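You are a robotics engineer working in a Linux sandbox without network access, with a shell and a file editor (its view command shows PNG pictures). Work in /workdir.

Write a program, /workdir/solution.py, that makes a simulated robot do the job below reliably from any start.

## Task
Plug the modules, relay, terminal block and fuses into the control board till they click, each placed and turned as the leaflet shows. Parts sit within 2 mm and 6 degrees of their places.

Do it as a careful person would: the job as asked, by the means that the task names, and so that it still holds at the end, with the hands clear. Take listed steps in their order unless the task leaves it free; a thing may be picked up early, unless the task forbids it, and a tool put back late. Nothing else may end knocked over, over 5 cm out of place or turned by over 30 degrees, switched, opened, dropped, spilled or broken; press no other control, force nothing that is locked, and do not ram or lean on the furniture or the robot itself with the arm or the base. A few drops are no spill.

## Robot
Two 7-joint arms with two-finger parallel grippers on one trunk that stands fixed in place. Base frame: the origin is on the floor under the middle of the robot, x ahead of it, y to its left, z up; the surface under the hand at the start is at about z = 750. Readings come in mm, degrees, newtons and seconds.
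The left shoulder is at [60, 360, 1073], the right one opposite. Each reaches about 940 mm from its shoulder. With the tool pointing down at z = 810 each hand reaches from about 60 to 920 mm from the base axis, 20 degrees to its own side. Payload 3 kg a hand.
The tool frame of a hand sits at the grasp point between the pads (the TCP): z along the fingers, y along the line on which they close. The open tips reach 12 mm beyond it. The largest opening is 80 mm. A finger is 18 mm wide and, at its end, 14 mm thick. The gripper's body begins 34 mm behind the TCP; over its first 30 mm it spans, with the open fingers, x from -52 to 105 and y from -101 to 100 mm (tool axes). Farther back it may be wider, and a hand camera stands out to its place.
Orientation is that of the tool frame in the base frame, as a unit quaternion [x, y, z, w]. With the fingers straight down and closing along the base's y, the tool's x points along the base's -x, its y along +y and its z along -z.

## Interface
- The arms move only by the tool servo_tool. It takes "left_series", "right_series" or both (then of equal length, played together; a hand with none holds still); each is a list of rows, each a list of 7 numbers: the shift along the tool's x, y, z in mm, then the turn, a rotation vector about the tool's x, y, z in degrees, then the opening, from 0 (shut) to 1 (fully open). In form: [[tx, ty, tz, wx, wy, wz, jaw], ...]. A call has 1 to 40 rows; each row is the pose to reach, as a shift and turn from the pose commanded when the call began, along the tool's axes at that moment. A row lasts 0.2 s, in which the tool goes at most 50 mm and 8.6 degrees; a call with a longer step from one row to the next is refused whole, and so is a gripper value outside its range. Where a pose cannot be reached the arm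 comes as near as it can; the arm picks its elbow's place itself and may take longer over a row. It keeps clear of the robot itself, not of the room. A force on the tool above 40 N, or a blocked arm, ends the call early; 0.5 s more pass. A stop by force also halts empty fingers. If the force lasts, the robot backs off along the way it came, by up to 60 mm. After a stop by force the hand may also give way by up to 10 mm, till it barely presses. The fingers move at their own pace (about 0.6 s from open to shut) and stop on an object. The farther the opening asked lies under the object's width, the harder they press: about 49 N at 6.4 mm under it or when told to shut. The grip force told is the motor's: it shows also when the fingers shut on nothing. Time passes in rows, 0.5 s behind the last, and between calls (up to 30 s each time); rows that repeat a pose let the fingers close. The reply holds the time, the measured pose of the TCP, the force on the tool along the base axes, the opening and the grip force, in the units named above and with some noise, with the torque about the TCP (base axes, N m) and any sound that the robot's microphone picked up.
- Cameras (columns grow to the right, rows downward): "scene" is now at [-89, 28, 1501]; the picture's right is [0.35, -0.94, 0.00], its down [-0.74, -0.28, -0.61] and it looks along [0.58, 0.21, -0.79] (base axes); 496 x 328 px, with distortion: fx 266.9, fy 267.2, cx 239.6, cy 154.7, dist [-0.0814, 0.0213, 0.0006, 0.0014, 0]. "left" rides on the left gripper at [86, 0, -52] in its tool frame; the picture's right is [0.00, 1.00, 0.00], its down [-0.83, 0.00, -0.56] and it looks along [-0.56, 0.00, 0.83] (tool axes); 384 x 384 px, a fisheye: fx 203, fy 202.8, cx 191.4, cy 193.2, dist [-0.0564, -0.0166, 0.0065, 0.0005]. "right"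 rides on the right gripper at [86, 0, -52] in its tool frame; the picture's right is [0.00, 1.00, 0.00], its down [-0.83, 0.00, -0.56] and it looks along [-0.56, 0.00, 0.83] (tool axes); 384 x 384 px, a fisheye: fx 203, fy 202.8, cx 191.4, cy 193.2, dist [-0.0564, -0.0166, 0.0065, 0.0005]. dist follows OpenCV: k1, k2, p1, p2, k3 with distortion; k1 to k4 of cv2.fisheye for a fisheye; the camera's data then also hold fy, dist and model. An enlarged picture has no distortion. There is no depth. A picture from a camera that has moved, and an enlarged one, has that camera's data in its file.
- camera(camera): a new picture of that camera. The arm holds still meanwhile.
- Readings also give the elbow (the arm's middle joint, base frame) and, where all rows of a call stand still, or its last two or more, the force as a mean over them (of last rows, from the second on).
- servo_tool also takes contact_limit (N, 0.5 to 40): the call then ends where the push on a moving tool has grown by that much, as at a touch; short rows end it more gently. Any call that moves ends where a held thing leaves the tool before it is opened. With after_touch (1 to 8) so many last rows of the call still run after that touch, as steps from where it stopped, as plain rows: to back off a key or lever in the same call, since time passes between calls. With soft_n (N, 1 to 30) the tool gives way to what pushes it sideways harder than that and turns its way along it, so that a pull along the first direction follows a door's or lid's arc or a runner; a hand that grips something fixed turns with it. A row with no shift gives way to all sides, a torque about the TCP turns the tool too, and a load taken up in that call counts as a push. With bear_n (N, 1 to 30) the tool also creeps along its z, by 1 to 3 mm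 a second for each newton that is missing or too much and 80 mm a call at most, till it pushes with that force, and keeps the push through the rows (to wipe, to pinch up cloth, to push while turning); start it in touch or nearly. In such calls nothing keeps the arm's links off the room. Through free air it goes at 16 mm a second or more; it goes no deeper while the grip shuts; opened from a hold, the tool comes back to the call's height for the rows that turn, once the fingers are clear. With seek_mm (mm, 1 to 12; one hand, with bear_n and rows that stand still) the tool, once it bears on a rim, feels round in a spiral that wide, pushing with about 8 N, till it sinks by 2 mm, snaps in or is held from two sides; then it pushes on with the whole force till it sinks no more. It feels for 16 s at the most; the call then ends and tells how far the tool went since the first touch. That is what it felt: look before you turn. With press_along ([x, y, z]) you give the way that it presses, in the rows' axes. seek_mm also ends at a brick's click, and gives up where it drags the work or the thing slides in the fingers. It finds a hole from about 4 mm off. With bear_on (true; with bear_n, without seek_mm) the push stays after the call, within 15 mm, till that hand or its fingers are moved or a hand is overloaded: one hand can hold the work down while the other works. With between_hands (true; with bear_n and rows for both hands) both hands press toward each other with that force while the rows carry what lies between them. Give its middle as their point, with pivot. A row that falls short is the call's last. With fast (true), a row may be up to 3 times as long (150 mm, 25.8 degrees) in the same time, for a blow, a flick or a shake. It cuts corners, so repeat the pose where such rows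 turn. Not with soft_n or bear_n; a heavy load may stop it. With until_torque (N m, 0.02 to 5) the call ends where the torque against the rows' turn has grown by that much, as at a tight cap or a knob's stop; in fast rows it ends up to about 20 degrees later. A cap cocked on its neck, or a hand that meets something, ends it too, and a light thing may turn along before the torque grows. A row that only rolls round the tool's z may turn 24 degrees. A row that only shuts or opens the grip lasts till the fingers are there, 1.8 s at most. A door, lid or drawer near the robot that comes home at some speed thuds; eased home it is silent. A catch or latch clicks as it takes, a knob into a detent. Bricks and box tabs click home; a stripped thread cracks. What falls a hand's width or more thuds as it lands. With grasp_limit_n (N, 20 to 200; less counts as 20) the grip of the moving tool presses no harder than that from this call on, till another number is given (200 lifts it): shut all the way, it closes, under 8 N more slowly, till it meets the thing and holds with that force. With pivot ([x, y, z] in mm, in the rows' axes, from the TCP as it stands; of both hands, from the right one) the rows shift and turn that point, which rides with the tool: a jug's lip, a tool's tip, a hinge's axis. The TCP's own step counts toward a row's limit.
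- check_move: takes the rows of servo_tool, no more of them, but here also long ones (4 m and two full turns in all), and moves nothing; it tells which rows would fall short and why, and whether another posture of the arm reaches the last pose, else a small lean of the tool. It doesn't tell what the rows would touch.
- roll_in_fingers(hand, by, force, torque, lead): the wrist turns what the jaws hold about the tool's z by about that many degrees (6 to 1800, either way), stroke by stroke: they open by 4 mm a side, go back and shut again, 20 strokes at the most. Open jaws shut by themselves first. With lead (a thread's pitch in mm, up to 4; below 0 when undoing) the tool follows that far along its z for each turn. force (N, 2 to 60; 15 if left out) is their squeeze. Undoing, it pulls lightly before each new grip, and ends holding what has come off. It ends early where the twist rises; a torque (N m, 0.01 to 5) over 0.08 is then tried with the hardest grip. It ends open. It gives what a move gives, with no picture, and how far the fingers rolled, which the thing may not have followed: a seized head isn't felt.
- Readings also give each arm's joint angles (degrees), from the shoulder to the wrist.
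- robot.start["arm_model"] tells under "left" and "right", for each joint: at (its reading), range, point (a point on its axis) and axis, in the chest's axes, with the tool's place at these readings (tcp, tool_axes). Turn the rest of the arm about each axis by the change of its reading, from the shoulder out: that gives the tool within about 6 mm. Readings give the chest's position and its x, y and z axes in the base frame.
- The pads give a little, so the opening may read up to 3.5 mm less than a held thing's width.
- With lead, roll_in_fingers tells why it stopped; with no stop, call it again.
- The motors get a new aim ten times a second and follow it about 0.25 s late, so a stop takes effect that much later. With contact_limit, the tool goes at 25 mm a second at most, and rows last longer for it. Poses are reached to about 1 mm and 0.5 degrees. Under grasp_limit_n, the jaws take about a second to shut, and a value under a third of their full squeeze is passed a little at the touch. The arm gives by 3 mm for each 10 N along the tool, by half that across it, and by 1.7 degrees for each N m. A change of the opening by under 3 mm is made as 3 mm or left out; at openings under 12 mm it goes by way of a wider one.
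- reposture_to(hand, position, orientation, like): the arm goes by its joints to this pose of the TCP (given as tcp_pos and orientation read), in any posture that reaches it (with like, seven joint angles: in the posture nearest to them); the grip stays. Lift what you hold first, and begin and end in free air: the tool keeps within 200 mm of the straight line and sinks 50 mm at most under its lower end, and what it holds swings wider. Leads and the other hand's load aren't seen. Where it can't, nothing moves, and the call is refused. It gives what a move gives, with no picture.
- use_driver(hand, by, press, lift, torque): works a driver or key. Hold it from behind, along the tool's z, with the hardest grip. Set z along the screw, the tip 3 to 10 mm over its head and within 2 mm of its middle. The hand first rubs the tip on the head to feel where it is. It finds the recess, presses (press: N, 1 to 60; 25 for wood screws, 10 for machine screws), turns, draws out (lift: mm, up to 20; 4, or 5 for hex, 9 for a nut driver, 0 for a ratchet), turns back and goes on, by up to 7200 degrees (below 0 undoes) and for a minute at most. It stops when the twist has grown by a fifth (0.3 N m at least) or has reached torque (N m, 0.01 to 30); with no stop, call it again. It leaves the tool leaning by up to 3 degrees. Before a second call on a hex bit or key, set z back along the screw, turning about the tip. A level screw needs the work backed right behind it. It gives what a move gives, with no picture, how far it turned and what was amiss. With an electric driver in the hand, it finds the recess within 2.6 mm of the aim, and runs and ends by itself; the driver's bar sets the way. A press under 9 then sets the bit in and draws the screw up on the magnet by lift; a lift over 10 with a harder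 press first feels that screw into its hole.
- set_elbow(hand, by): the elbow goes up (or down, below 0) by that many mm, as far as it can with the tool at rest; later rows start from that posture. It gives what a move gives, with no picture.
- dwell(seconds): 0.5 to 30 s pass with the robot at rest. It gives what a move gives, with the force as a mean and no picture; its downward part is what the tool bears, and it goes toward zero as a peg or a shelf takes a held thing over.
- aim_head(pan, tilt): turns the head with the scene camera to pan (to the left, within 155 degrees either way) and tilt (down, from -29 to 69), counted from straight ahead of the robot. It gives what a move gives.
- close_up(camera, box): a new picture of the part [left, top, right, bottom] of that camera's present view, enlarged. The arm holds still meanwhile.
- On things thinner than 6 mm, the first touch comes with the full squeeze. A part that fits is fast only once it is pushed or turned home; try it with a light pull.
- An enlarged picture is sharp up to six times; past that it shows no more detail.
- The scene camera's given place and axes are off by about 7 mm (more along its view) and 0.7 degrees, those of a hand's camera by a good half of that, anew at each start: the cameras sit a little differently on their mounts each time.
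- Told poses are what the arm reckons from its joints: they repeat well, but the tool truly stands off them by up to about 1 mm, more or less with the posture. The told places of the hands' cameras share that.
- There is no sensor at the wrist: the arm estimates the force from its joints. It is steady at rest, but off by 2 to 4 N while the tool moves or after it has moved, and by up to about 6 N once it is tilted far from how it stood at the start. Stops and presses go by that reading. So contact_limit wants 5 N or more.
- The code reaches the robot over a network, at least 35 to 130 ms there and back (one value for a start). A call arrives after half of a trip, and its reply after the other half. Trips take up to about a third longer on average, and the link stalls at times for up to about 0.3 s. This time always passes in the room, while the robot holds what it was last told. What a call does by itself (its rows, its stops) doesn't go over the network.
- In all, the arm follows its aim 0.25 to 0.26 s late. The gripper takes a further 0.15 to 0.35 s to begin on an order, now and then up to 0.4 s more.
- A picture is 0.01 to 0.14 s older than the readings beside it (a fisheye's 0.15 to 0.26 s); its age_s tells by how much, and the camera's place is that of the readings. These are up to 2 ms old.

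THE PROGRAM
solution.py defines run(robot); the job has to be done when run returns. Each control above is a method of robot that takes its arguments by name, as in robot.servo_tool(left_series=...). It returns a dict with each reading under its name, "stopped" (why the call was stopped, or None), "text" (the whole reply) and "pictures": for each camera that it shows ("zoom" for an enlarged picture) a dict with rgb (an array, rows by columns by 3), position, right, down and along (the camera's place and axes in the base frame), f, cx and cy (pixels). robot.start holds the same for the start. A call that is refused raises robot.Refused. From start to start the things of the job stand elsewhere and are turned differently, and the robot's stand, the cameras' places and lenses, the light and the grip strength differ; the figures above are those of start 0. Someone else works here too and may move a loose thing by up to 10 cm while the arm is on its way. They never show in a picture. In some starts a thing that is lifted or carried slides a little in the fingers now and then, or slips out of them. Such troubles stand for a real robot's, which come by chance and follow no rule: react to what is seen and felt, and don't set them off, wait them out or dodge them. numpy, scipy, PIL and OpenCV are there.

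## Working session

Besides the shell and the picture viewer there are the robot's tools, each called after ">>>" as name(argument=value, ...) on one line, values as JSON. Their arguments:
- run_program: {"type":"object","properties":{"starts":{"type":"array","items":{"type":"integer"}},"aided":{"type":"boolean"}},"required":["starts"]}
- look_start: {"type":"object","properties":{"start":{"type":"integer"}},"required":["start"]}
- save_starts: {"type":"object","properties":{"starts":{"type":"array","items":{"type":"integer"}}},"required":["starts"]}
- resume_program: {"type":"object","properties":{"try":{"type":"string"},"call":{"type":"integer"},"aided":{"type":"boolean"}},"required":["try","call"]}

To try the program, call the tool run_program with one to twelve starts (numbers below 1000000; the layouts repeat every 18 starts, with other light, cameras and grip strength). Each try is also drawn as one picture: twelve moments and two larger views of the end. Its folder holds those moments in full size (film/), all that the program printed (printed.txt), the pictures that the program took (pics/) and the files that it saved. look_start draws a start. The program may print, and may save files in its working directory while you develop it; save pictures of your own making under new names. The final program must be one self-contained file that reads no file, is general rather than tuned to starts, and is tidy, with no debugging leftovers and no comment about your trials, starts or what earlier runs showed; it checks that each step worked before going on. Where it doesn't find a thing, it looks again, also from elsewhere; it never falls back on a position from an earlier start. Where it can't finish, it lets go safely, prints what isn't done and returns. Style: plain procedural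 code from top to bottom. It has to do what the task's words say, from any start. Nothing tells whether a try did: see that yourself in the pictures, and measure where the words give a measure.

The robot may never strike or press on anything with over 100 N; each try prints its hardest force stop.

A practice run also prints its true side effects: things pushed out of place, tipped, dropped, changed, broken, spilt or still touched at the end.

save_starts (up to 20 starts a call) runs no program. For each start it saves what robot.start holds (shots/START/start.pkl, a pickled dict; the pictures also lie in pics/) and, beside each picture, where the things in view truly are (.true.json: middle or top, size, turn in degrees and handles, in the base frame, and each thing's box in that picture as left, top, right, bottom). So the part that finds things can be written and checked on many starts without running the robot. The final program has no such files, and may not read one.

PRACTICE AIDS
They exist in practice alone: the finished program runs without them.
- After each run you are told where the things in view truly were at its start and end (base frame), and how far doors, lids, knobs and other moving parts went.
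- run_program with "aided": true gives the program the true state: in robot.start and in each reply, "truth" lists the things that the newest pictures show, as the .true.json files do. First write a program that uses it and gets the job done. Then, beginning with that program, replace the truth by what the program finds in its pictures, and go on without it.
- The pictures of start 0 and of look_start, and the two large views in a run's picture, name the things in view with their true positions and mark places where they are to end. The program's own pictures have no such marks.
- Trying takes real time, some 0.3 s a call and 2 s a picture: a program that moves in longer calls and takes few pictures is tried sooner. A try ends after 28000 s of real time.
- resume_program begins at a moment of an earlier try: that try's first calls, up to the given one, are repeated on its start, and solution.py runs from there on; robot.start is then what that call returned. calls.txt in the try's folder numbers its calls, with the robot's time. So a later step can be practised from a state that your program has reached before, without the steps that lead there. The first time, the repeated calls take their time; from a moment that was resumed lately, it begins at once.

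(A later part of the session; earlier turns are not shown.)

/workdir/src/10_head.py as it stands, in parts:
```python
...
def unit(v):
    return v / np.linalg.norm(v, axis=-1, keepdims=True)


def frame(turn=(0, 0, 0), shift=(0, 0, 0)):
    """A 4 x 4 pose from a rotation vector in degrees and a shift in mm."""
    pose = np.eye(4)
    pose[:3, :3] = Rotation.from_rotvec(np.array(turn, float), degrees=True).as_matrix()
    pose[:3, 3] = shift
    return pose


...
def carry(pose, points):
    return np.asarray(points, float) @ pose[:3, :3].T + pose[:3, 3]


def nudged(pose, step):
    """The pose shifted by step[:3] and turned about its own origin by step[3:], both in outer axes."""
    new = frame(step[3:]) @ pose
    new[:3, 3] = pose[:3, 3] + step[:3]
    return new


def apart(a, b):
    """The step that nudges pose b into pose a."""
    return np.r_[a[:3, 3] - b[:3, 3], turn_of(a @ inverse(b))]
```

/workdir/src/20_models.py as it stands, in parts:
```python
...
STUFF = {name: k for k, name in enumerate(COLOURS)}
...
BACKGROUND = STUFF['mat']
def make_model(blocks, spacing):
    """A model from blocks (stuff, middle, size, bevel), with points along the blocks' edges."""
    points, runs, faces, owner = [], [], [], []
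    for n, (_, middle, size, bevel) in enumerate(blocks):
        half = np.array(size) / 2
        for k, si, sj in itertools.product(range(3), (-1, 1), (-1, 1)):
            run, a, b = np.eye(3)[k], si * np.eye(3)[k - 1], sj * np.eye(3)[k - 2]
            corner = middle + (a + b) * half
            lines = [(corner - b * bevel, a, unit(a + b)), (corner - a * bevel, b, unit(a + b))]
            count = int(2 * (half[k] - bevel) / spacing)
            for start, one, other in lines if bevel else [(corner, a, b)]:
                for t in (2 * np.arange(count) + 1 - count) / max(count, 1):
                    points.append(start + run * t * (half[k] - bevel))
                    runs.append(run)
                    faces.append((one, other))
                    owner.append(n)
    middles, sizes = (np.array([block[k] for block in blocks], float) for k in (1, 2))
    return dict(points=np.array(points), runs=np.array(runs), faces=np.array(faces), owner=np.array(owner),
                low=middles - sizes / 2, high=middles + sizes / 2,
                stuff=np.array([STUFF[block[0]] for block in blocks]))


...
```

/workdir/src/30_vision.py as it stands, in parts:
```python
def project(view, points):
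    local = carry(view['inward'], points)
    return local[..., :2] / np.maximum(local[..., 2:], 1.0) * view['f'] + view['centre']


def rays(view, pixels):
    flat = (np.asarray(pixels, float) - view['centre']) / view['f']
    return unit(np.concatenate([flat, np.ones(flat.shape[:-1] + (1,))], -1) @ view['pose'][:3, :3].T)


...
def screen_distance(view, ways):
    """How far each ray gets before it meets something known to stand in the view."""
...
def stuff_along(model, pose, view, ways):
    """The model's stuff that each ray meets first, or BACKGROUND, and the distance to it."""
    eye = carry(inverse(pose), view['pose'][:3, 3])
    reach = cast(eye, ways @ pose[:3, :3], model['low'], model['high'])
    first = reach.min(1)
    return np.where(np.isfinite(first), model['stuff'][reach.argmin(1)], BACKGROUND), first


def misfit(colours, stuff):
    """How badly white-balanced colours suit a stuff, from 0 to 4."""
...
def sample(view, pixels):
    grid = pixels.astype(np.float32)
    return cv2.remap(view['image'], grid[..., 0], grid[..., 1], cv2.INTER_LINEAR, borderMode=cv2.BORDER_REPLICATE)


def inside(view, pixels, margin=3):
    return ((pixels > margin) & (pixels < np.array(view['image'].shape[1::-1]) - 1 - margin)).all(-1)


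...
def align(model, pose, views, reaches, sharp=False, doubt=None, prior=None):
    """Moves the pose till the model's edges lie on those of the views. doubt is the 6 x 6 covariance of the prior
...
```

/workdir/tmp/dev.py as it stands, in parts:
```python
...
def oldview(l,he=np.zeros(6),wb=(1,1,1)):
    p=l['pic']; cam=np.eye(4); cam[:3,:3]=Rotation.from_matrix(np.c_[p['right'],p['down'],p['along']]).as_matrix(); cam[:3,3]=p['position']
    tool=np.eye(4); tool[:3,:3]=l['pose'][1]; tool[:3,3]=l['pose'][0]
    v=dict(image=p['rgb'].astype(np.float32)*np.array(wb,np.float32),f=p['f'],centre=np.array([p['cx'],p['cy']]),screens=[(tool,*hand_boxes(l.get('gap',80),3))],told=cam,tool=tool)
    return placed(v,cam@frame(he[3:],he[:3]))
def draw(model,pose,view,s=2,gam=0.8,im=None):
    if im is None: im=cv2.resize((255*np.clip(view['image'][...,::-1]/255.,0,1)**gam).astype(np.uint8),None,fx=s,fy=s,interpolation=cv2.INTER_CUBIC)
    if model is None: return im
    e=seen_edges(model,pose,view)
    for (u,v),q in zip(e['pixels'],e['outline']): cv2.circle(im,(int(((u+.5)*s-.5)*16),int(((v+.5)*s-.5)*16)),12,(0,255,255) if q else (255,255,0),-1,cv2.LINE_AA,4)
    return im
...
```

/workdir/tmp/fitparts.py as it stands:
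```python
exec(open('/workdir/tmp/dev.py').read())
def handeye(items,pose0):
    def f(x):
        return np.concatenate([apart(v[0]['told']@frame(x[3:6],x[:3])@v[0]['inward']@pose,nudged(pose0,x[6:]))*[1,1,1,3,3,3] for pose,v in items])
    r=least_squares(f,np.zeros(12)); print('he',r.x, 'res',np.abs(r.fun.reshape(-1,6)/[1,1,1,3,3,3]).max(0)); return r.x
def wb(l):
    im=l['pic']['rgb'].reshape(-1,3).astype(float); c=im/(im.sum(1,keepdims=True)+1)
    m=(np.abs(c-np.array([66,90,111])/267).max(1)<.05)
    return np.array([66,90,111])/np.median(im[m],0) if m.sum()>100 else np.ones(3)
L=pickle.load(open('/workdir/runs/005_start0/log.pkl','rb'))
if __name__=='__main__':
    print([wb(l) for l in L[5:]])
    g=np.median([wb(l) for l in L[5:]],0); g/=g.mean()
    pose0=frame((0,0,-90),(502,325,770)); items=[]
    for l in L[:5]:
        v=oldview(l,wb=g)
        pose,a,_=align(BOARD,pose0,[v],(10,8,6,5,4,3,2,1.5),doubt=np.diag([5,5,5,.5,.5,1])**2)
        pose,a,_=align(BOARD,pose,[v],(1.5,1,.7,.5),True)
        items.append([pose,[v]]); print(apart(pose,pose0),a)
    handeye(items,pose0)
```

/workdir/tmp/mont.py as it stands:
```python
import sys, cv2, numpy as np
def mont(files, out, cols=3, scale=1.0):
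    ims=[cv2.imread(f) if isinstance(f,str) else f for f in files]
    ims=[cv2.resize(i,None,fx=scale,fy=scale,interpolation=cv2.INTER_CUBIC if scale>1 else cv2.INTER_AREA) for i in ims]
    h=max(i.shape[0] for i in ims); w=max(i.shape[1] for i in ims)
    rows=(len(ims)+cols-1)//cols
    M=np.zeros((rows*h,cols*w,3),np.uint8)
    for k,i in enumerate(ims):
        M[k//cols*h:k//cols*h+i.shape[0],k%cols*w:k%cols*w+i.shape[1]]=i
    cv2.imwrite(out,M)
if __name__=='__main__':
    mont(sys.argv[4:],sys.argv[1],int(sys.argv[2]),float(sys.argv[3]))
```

```bash
cd /workdir && python3 - <<'E'
exec(open('/workdir/tmp/dev.py').read())
for s in range(18):
    d=pickle.load(open(f'shots/{s}/start.pkl','rb'))
    print(s,np.array(d['left_tcp_pos']),np.array(d['left_orientation']),np.array(d['right_tcp_pos']),np.array(d['right_orientation']),d['left_elbow'],d['head pan, tilt'])
print(d.keys()); print({k:v for k,v in d['pictures']['left'].items() if k!='rgb'}); print({k:v for k,v in d['pictures']['scene'].items() if k!='rgb'}); print(d['arm_model']['left'])
mont([f'shots/{s}/pics/000_left.png' for s in range(18)],'tmp/a.png',6,0.68)
E
```

```text
0 [ 302.9  470.1 1105. ] [ 0.  1.  0. -0.] [631.7  35.  995.5] [0. 1. 0. 0.] [-145.1, 295.9, 1319.1] [20.5, 52.1]
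1 [ 422.7  351.8 1098.8] [-0.  1.  0.  0.] [ 664.   -49.  1046.1] [0. 1. 0. 0.] [-50.9, 363.0, 1380.0] [15.7, 45.7]
2 [ 539.7  416.4 1090.6] [0. 1. 0. 0.] [ 484.7    5.2 1052.6] [-0.  1.  0. -0.] [74.9, 362.2, 1399.1] [10.5, 46.0]
3 [ 365.8  400.8 1038.3] [ 0.  1. -0.  0.] [ 552.   107.7 1053.8] [0. 1. 0. 0.] [-99.0, 394.1, 1355.9] [25.5, 47.5]
4 [ 330.3  478.6 1095.7] [ 0.  1. -0. -0.] [ 407.5   50.  1069.1] [0. 1. 0. 0.] [-112.2, 297.1, 1343.1] [27.6, 52.3]
5 [ 377.1  374.1 1019.8] [0. 1. 0. 0.] [ 523.7   16.7 1097.9] [0. 1. 0. 0.] [-76.1, 346.0, 1369.9] [17.0, 46.6]
6 [ 303.6  470.  1104.1] [ 0.  1. -0. -0.] [ 485.    12.4 1001. ] [0. 1. 0. 0.] [-141.0, 289.0, 1319.8] [17.6, 50.6]
7 [ 361.8  403.6 1068.1] [0. 1. 0. 0.] [ 640.5  -32.5 1101. ] [0. 1. 0. 0.] [-104.8, 328.0, 1353.0] [15.3, 48.2]
8 [ 392.2  441.5 1068.9] [0. 1. 0. 0.] [ 629.4   30.1 1034.7] [0. 1. 0. 0.] [-61.0, 321.1, 1374.0] [26.9, 53.7]
9 [ 392.9  483.7 1077.3] [ 0.  1.  0. -0.] [ 484.6   19.3 1073. ] [0. 1. 0. 0.] [-43.1, 314.2, 1379.0] [28.2, 50.0]
10 [ 412.   423.1 1022.2] [0. 1. 0. 0.] [ 554.4   25.4 1045.2] [0. 1. 0. 0.] [-28.0, 339.8, 1387.1] [22.2, 46.4]
11 [ 328.8  435.8 1056.5] [ 0.  1. -0.  0.] [ 485.    12.3 1032.9] [0. 1. 0. 0.] [-146.9, 411.2, 1320.0] [22.7, 49.1]
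12 [ 348.   438.2 1084.5] [ 0.  1.  0. -0.] [476.6  89.8 998.1] [0. 1. 0. 0.] [-114.1, 321.9, 1347.0] [26.3, 53.0]
13 [ 382.1  523.5 1011. ] [0. 1. 0. 0.] [ 483.5   48.2 1024.3] [ 0.  1.  0. -0.] [-9.9, 320.9, 1390.1] [29.9, 51.4]
14 [ 338.6  445.9 1081.9] [0. 1. 0. 0.] [ 485.2   -2.7 1038.3] [ 0.  1. -0.  0.] [-120.1, 313.0, 1341.0] [27.7, 48.3]
15 [ 399.6  540.  1046.1] [0. 1. 0. 0.] [ 482.1   54.  1029.8] [0. 1. 0. 0.] [-2.0, 325.9, 1391.9] [25.3, 53.1]
16 [ 348.6  438.  1047.2] [-0.  1.  0.  0.] [ 481.5   63.6 1044.2] [-0.  1. -0.  0.] [-121.1, 402.1, 1342.0] [20.0, 52.0]
17 [ 401.1  500.6 1007.2] [0. 1. 0. 0.] [ 478.7   80.  1049.1] [0. 1. 0. 0.] [-3.0, 329.9, 1392.0] [33.9, 50.5]
dict_keys(['stopped', 'text', 'clock', 'left_tcp_pos', 'left_orientation', 'left_wrist_force', 'left_ft_torque', 'left_finger_gap', 'left_gripper_force', 'left_joint angles', 'left_elbow', 'right_tcp_pos', 'right_orientation', 'right_wrist_force', 'right_ft_torque', 'right_finger_gap', 'right_gripper_force', 'right_joint angles', 'right_elbow', 'chest position', 'chest axes', 'head pan, tilt', 'pictures', 'arm_model'])
{'position': array([ 314.3,  500.3, 1058.9]), 'right': array([0.01, 1.  , 0.  ]), 'down': array([ 0.83, -0.01,  0.56]), 'along': array([ 0.56, -0.  , -0.83]), 'f': 203.0, 'cx': 191.4, 'cy': 193.2, 'fy': 202.8, 'dist': array([-0.06, -0.02,  0.01,  0.  ]), 'model': 'fisheye', 'age_s': 0.238}
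{'position': array([ -96.1,   45.5, 1503.2]), 'right': array([ 0.56, -0.83,  0.  ]), 'down': array([-0.64, -0.43, -0.64]), 'along': array([ 0.53,  0.35, -0.77]), 'f': 219.3, 'cx': 239.6, 'cy': 154.7, 'fy': 219.6, 'dist': array([-0.08,  0.02,  0.  ,  0.  ,  0.  ]), 'model': 'radial', 'age_s': 0.023}
{'at': [-23.73, -26.87, 1.37, 155.94, 0.73, 50.95, -23.17], 'range': [[-164.0, 164.0], [-99.0, 99.0], [-164.0, 164.0], [6.0, 174.0], [-164.0, 164.0], [-33.0, 179.0], [-209.0, 119.0]], 'point': [[60.0, 360.0, 0.0], [60.0, 360.0, 0.0], [-70.8, 302.5, 281.9], [-2.6, 330.3, 319.2], [320.1, 466.1, 141.2], [320.1, 466.1, 141.2], [401.1, 500.5, 34.2]], 'axis': [[0.0, 0.0, -1.0], [-0.4024, 0.9155, 0.0], [0.4138, 0.1818, -0.892], [-0.3827, 0.9238, 0.0108], [-0.7146, -0.3034, 0.6303], [-0.3902, 0.9207, 0.0009], [0.0007, -0.0006, 1.0]], 'slides': [False, False, False, False, False, False, False], 'tcp': [401.0, 500.6, -65.8], 'tool_axes': [[-1.0, 0.0035, 0.0007], [0.0035, 1.0, 0.0006], [-0.0007, 0.0006, -1.0]]}
```

View /workdir/tmp/a.png

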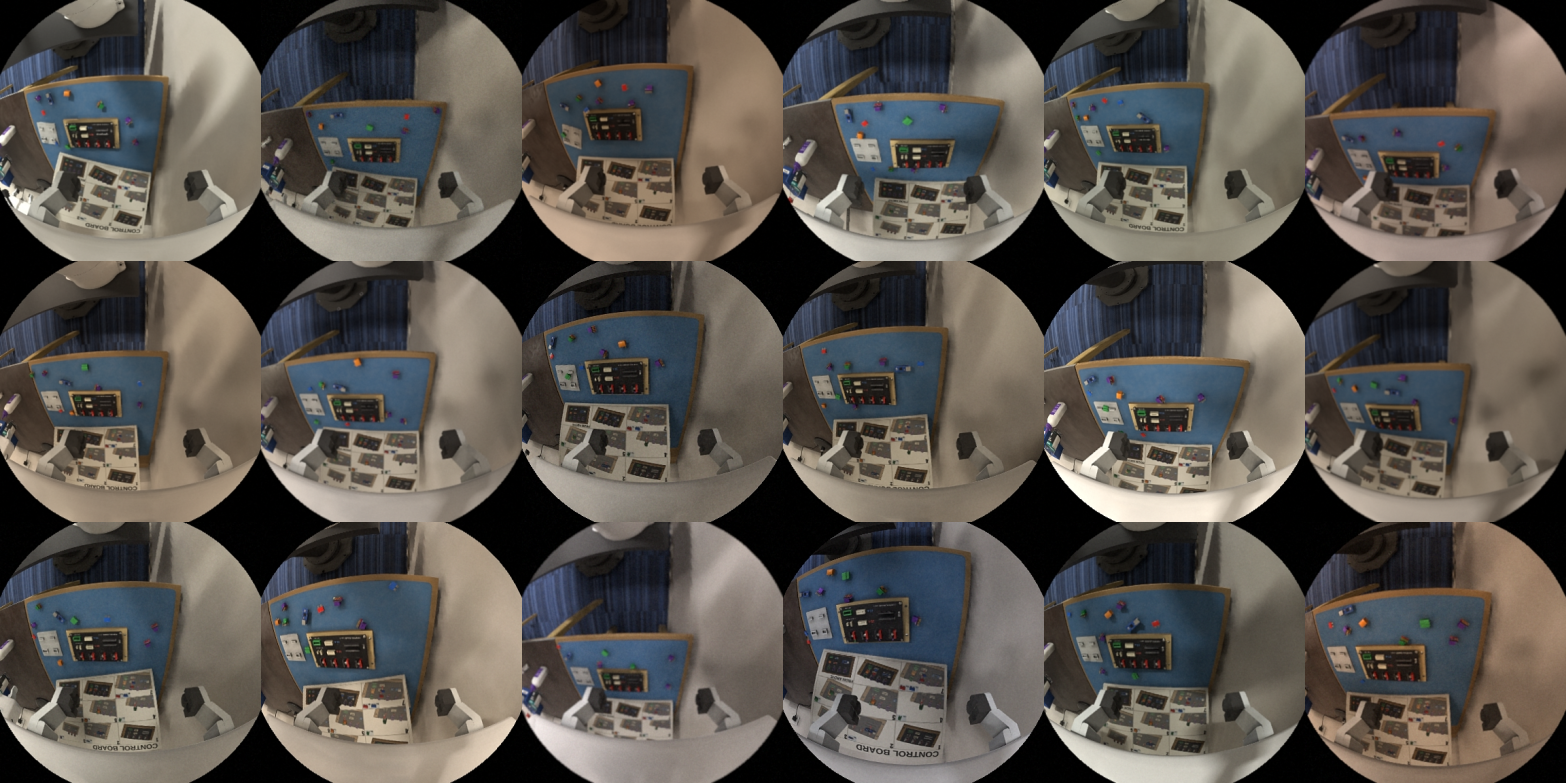

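```bash
cd /workdir && python3 - <<'E'
exec(open('/workdir/tmp/dev.py').read())
L=pickle.load(open('runs/006_start12/log.pkl','rb'))
mont([draw(None,None,oldview(l),s=1) for l in L[0:8]],'tmp/a.png',4)
E
```

```text
(no output)
```

View /workdir/tmp/a.png

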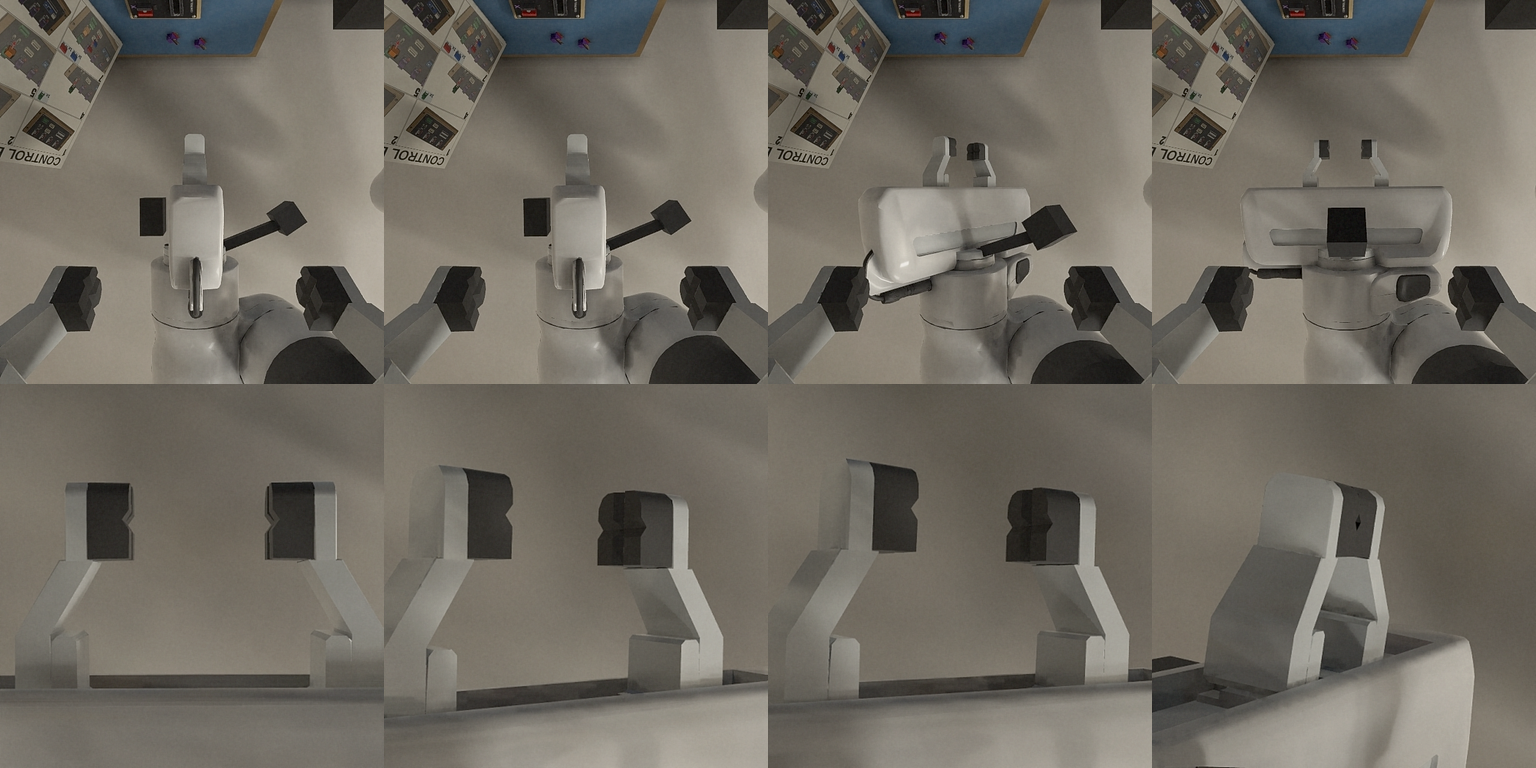

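```bash
cd /workdir && cat > tmp/partdefs.py <<'E'
# parametric part models for fitting (dev only)
def pins(xs,ys,lo,hi,w=0.64): return [('gold',(x,y,(lo+hi)/2),(w,w,hi-lo),0) for x in xs for y in ys]
def pitch(n): return (np.arange(n)-(n-1)/2)*2.54
PD={}
PD['driver']=dict(pl=-6,ph=5.1,pw=.64,sw=2.5,sl=20.3,sh=2.5,bw=15.2,bl=20.3,bt=1.6,bb=.3,hy=2.3,hl=13,hw=10,hb=2,ht=16,ft=.9,ty=-7,tw=3,th=2.5,tx=0,fw=10,fl=13)
def driver(p,c='purple'):
    top=p['sh']+p['bt']
    B=[('red',(-6.35,0,p['sh']/2),(p['sw'],p['sl'],p['sh']),.2),('black',(6.35,0,p['sh']/2),(p['sw'],p['sl'],p['sh']),.2),
       (c,(0,0,p['sh']+p['bt']/2),(p['bw'],p['bl'],p['bt']),p['bb']),(c,(0,p['hy'],top+p['hb']/2),(p['hw'],p['hl'],p['hb']),0),
       ('steel',(p['tx'],p['ty'],top+p['th']/2),(p['tw'],p['tw'],p['th']),.4)]
    for k in range(5): B.append((c,((k-2)/4*(p['fw']-p['ft']),p['hy'],(top+p['hb']+p['ht'])/2),(p['ft'],p['fl'],p['ht']-top-p['hb']),0))
    return B+pins((-6.35,6.35),pitch(8),p['pl'],p['ph'],p['pw'])
PD['processor']=dict(pl=-6,ph=5.1,pw=.64,sw=2.5,sl=38.1,sh=2.5,bx=0,bl=45,bw=18,bt=1.6,ux=-17,ul=13,uw=11.5,uh=6,ub=.6,cx=5,cl=8.5,cw=8.5,ch=1.6,kx=17,kl=4.5,kw=5,kh=2)
def processor(p):
    top=p['sh']+p['bt']
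    B=[('black',(0,y,p['sh']/2),(p['sl'],p['sw'],p['sh']),.2) for y in(-7.62,7.62)]
    B+=[('navy',(p['bx'],0,p['sh']+p['bt']/2),(p['bl'],p['bw'],p['bt']),0),('steel',(p['ux'],0,top+p['uh']/2),(p['ul'],p['uw'],p['uh']),p['ub']),
        ('black',(p['cx'],0,top+p['ch']/2),(p['cl'],p['cw'],p['ch']),.3),('steel',(p['kx'],0,top+p['kh']/2),(p['kl'],p['kw'],p['kh']),.4)]
    return B+pins(pitch(15),(-7.62,7.62),p['pl'],p['ph'],p['pw'])
PD['fuse']=dict(bl=18.4,bt=4.2,bh=10.6,bb=.5,cl=19.1,ct=5.1,top=12.4,cb=.4,kx=4.6,kw=5.2,kt=.8,kl=6.5)
def fuse(p,c='red'):
    return [(c,(0,0,(p['bh']+1)/2),(p['bl'],p['bt'],p['bh']+1),p['bb']),(c,(0,0,(p['bh']+p['top'])/2),(p['cl'],p['ct'],p['top']-p['bh']),p['cb'])]+[('steel',(s*p['kx'],0,-p['kl']/2),(p['kw'],p['kt'],p['kl']),0) for s in(-1,1)]
PD['relay']=dict(l=19,w=15.5,h=15.3,b=.6,pl=-6,pw=.64,x1=-6.1,x2=6.1,sx=-7,sl=3,sw=13)
def relay(p):
    return [('orange',(0,0,p['h']/2),(p['l'],p['w'],p['h']),p['b']),('black',(p['sx'],0,p['h']),(p['sl'],p['sw'],.1),0)]+pins((p['x1'],),pitch(4),p['pl'],0,p['pw'])+pins((p['x2'],),pitch(2),p['pl'],0,p['pw'])
PD['terminal']=dict(l=21,w=13,h=12.5,b=.6,y=0,gl=20,gw=8,gh=7.5,gb=.6,sy=-2.5,sp=5.08,sw=3.1,wz=5,ww=3,wh=3)
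def terminal(p):
    B=[('green',(0,p['y'],p['h']/2),(p['l'],p['w'],p['h']),p['b']),('green',(0,0,(1-p['gh'])/2),(p['gl'],p['gw'],p['gh']+1),p['gb'])]
    for k in range(4):
        B.append(('steel',((k-1.5)*p['sp'],p['sy'],p['h']),(p['sw'],p['sw'],.2),0))
        B.append(('black',((k-1.5)*p['sp'],p['y']-p['w']/2,p['wz']),(p['ww'],.2,p['wh']),0))
    return B
PD['holder']=dict(l=96,w=104,t=5,h=8,x1=-24,x2=24,y1=26,y2=-26,fl=22,fw=8,tl=25,tw=13,rl=19,rw=13)
def holder(p):
    B=[('steel',(0,0,-p['t']/2),(p['l'],p['w'],p['t']),0)]
    for x,y,l,w in((p['x1'],p['y1'],p['fl'],p['fw']),(p['x2'],p['y1'],p['fl'],p['fw']),(p['x1'],p['y2'],p['tl'],p['tw']),(p['x2'],p['y2'],p['rl'],p['rw'])):
        B.append(('steel',(x,y,p['h']/2),(l,w,p['h']),0))
    return B
E
cat > src/35_search.py <<'E'
def resting_turns(step):
    """Every way to lie on one of six sides, at headings a step apart."""
    sides = [(0, 0, 0), (180, 0, 0), (90, 0, 0), (-90, 0, 0), (0, 90, 0), (0, -90, 0)]
    return [frame((0, 0, heading)) @ frame(side) for side in sides for heading in range(0, 360, step)]


def grid_round(view, point, radius, count):
    """A square grid of pixels that covers a ball round the point, and its mesh in mm."""
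    ticks = np.linspace(-radius, radius, count)
    offset = point - view['pose'][:3, 3]
    across = unit(np.cross(view['pose'][:3, 1], offset))
    places = point + ticks[None, :, None] * across + ticks[:, None, None] * np.cross(unit(offset), across)
    return project(view, places), places, ticks[1] - ticks[0]


def evidence_maps(view, pixels):
    """For each pixel and stuff, how much better that stuff explains its colour than what would lie there anyway."""
    ways = rays(view, pixels.reshape(-1, 2))
    colours = sample(view, pixels).reshape(-1, 3)
    costs = misfit(colours[:, None], np.arange(len(STUFF)))
    plain = costs[:, BACKGROUND]
    for model, pose in view['backdrop']:
        plain = np.minimum(plain, costs[np.arange(len(costs)), stuff_along(model, pose, view, ways)[0]])
    gain = np.clip(plain[:, None] - costs, -2, 2)
    gain[:, BACKGROUND] = 0
    gain[~inside(view, pixels.reshape(-1, 2), 0)] = 0
    return ways, gain, screen_distance(view, ways)


def evidence(model, pose, views):
    """How well the colours in the views bear the pose out, in square mm a view."""
    total = 0.0
    for view in views:
        pixels, _, mesh = grid_round(view, carry(pose, model['middle']), model['radius'], 90)
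        ways, gain, screened = evidence_maps(view, pixels)
        stuff, distance = stuff_along(model, pose, view, ways)
        total += gain[np.arange(len(gain)), stuff][distance < screened].sum() * mesh ** 2
    return total / len(views)


def nearest_point(eyes, ways, guess, pull=1e-3):
    """The point nearest to all the rays, drawn lightly toward the guess."""
    across = np.eye(3) - ways[:, :, None] * ways[:, None, :]
    return np.linalg.solve(across.sum(0) + pull * np.eye(3), np.einsum('nij,nj->i', across, eyes) + pull * guess)


def rough_poses(model, point, views):
    """Resting poses near the point, the likeliest first."""
    count, grids, found = 44, [], []
    for view in views:
        pixels, places, mesh = grid_round(view, point, model['radius'] + 3, count)
        ways, gain, screened = evidence_maps(view, pixels)
        gain[screened < np.linalg.norm(point - view['pose'][:3, 3])] = 0
        gain = gain.reshape(count, count, -1).astype(np.float32)
        grids.append((ways, cv2.copyMakeBorder(gain, 5, 5, 5, 5, cv2.BORDER_CONSTANT, value=0), places, mesh))
    eyes = np.array([view['pose'][:3, 3] for view in views])
    for pose in resting_turns(15):
        pose[:3, 3] = point - carry(pose, model['middle'])
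        score, spots = 0.0, []
        for view, (ways, gain, places, mesh) in zip(views, grids):
            drawn = stuff_along(model, pose, view, ways)[0].reshape(count, count)
            match = sum(cv2.matchTemplate(gain[..., k].copy(), (drawn == k).astype(np.float32), cv2.TM_CCORR)
                        for k in set(model['stuff']))
            row, column = np.array(np.unravel_index(match.argmax(), match.shape)) - 5
            spots.append(point + row * (places[1, 0] - places[0, 0]) + column * (places[0, 1] - places[0, 0]))
            score += match.max() * mesh ** 2
        shift = nearest_point(eyes, unit(np.array(spots) - eyes), point, 0.01) - point
        found.append((score, nudged(pose, np.r_[shift, 0, 0, 0])))
    return [pose for _, pose in sorted(found, key=lambda item: -item[0])]


def best_pose(model, point, views, tries=8):
    """The pose near the point that suits the views best, its evidence and the share of edges that agree."""
    tried, results = [], []
    for pose in rough_poses(model, point, views):
        if all(np.linalg.norm(apart(pose, other)[3:]) > 35 for other in tried):
            tried.append(pose)
            pose = align(model, pose, views, (3, 2.5, 2, 1.5, 1))[0]
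            pose, agreed, _ = align(model, pose, views, (0.8, 0.6), sharp=True)
            results.append((pose, evidence(model, pose, views), agreed))
            if len(tried) == tries:
                break
    return max(results, key=lambda result: result[1] * (1 + result[2]))
E
python3 - <<'E'
import re
s=open('/workdir/src/20_models.py').read()
s=s.replace("""    return dict(points=np.array(points), runs=np.array(runs), faces=np.array(faces), owner=np.array(owner),
                low=middles - sizes / 2, high=middles + sizes / 2,
""","""    low, high = middles - sizes / 2, middles + sizes / 2
    return dict(points=np.array(points), runs=np.array(runs), faces=np.array(faces), owner=np.array(owner),
                low=low, high=high, middle=(low.min(0) + high.max(0)) / 2,
                radius=np.linalg.norm(high.max(0) - low.min(0)) / 2,
""")
open('/workdir/src/20_models.py','w').write(s)
s=open('/workdir/tmp/dev.py').read()
s=s.replace("told=cam,tool=tool)","told=cam,tool=tool,backdrop=[])")
open('/workdir/tmp/dev.py','w').write(s)
E
cat > tmp/fit1.py <<'E'
import time
__name__='x'
exec(open('/workdir/tmp/fitparts.py').read()); exec(open('/workdir/tmp/partdefs.py').read())
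he=np.array([1.27,.68,8.0,.21,-.92,0])
L2=pickle.load(open('/workdir/runs/006_start12/log.pkl','rb'))
sets={'driver':(driver,L[5:9]),'green':(lambda p:driver(p,'green'),L[10:13]),'processor':(processor,L[13:16]),'fuse':(fuse,L[17:20]),'relay':(relay,L[21:24]),'terminal':(terminal,L2[9:14])}
ims=[]; out={}
for name in sys.argv[1:]:
    fn,ls=sets[name]; p=PD['driver' if name=='green' else name]; m=make_model(fn(p),.7); items=[]
    for l in ls:
        v=oldview(l,he if name!='terminal' else np.zeros(6),wb(l)); 
        c=misfit(v['image'],np.array(m['stuff'][{'driver':2,'green':2,'processor':2}.get(name,0)]))<misfit(v['image'],np.array(0))-.5
        px=np.argwhere(c).mean(0)[::-1]; w=rays(v,px); P=v['pose'][:3,3]+w*(l['P'][2]-v['pose'][2,3])/w[2]
        t=time.time(); pose,ev,a=best_pose(m,P,[v]); print(name,carry(pose,m['middle']),pose[2,:3],round(ev),round(a,2),round(time.time()-t,2))
        items.append([pose,[v]]); ims.append(draw(m,pose,v,s=1))
    out[name]=items
pickle.dump(out,open('/workdir/tmp/items.pkl','wb'))
mont(ims,'/workdir/tmp/a.png',5,0.8)
E
python3 tmp/fit1.py driver green processor fuse relay terminal
```

```text
driver [442.08 463.92 759.55] [ 0.99 -0.02 -0.17] 621 0.89 0.65
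driver [442.01 460.97 759.24] [ 0.98 -0.   -0.18] 524 0.91 0.63
driver [445.21 460.78 760.64] [ 0.98  0.01 -0.18] 172 0.84 0.63
driver [447.41 458.62 759.94] [ 0.06 -0.99 -0.15] -355 0.25 0.79
green [383.98 373.36 760.01] [ 0.99  0.01 -0.13] 397 0.76 0.65
green [386.94 373.43 759.19] [ 0.99 -0.01 -0.14] 311 0.76 0.66
green [386.36 373.35 758.55] [ 0.99 -0.02 -0.16] 319 0.69 0.64
processor [346.15 197.13 761.87] [-0.05 -0.02  1.  ] 582 0.9 0.7
processor [346.25 194.15 760.04] [0.02 0.02 1.  ] 672 0.79 0.73
processor [349.42 192.6  764.23] [ 0.06 -0.03  1.  ] 429 0.72 0.73
fuse [398.44 148.77 754.41] [0.   1.   0.07] 424 0.9 0.32
fuse [398.77 145.63 754.67] [0.04 1.   0.06] 415 1.0 0.33
fuse [401.1  145.68 755.81] [-0.01 -1.    0.05] 374 0.88 0.34
relay [335.65 270.87 761.06] [-0.02  0.99 -0.12] 597 0.72 0.38
relay [331.87 268.84 759.97] [0.01 1.   0.02] 619 0.98 0.39
relay [334.12 269.31 760.12] [ 0.02  1.   -0.  ] 528 1.0 0.38
terminal [401.15 260.61 756.74] [ 1.    0.01 -0.  ] 596 1.0 0.36
terminal [396.49 266.69 757.1 ] [0.03 0.99 0.13] 646 1.0 0.37
terminal [399.12 272.05 759.01] [0.   1.   0.03] 653 0.99 0.37
terminal [405.81 270.45 757.46] [-0.04  1.   -0.01] 323 0.84 0.35
terminal [406.85 264.63 757.77] [-0.01  0.05 -1.  ] 497 0.56 0.33
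```

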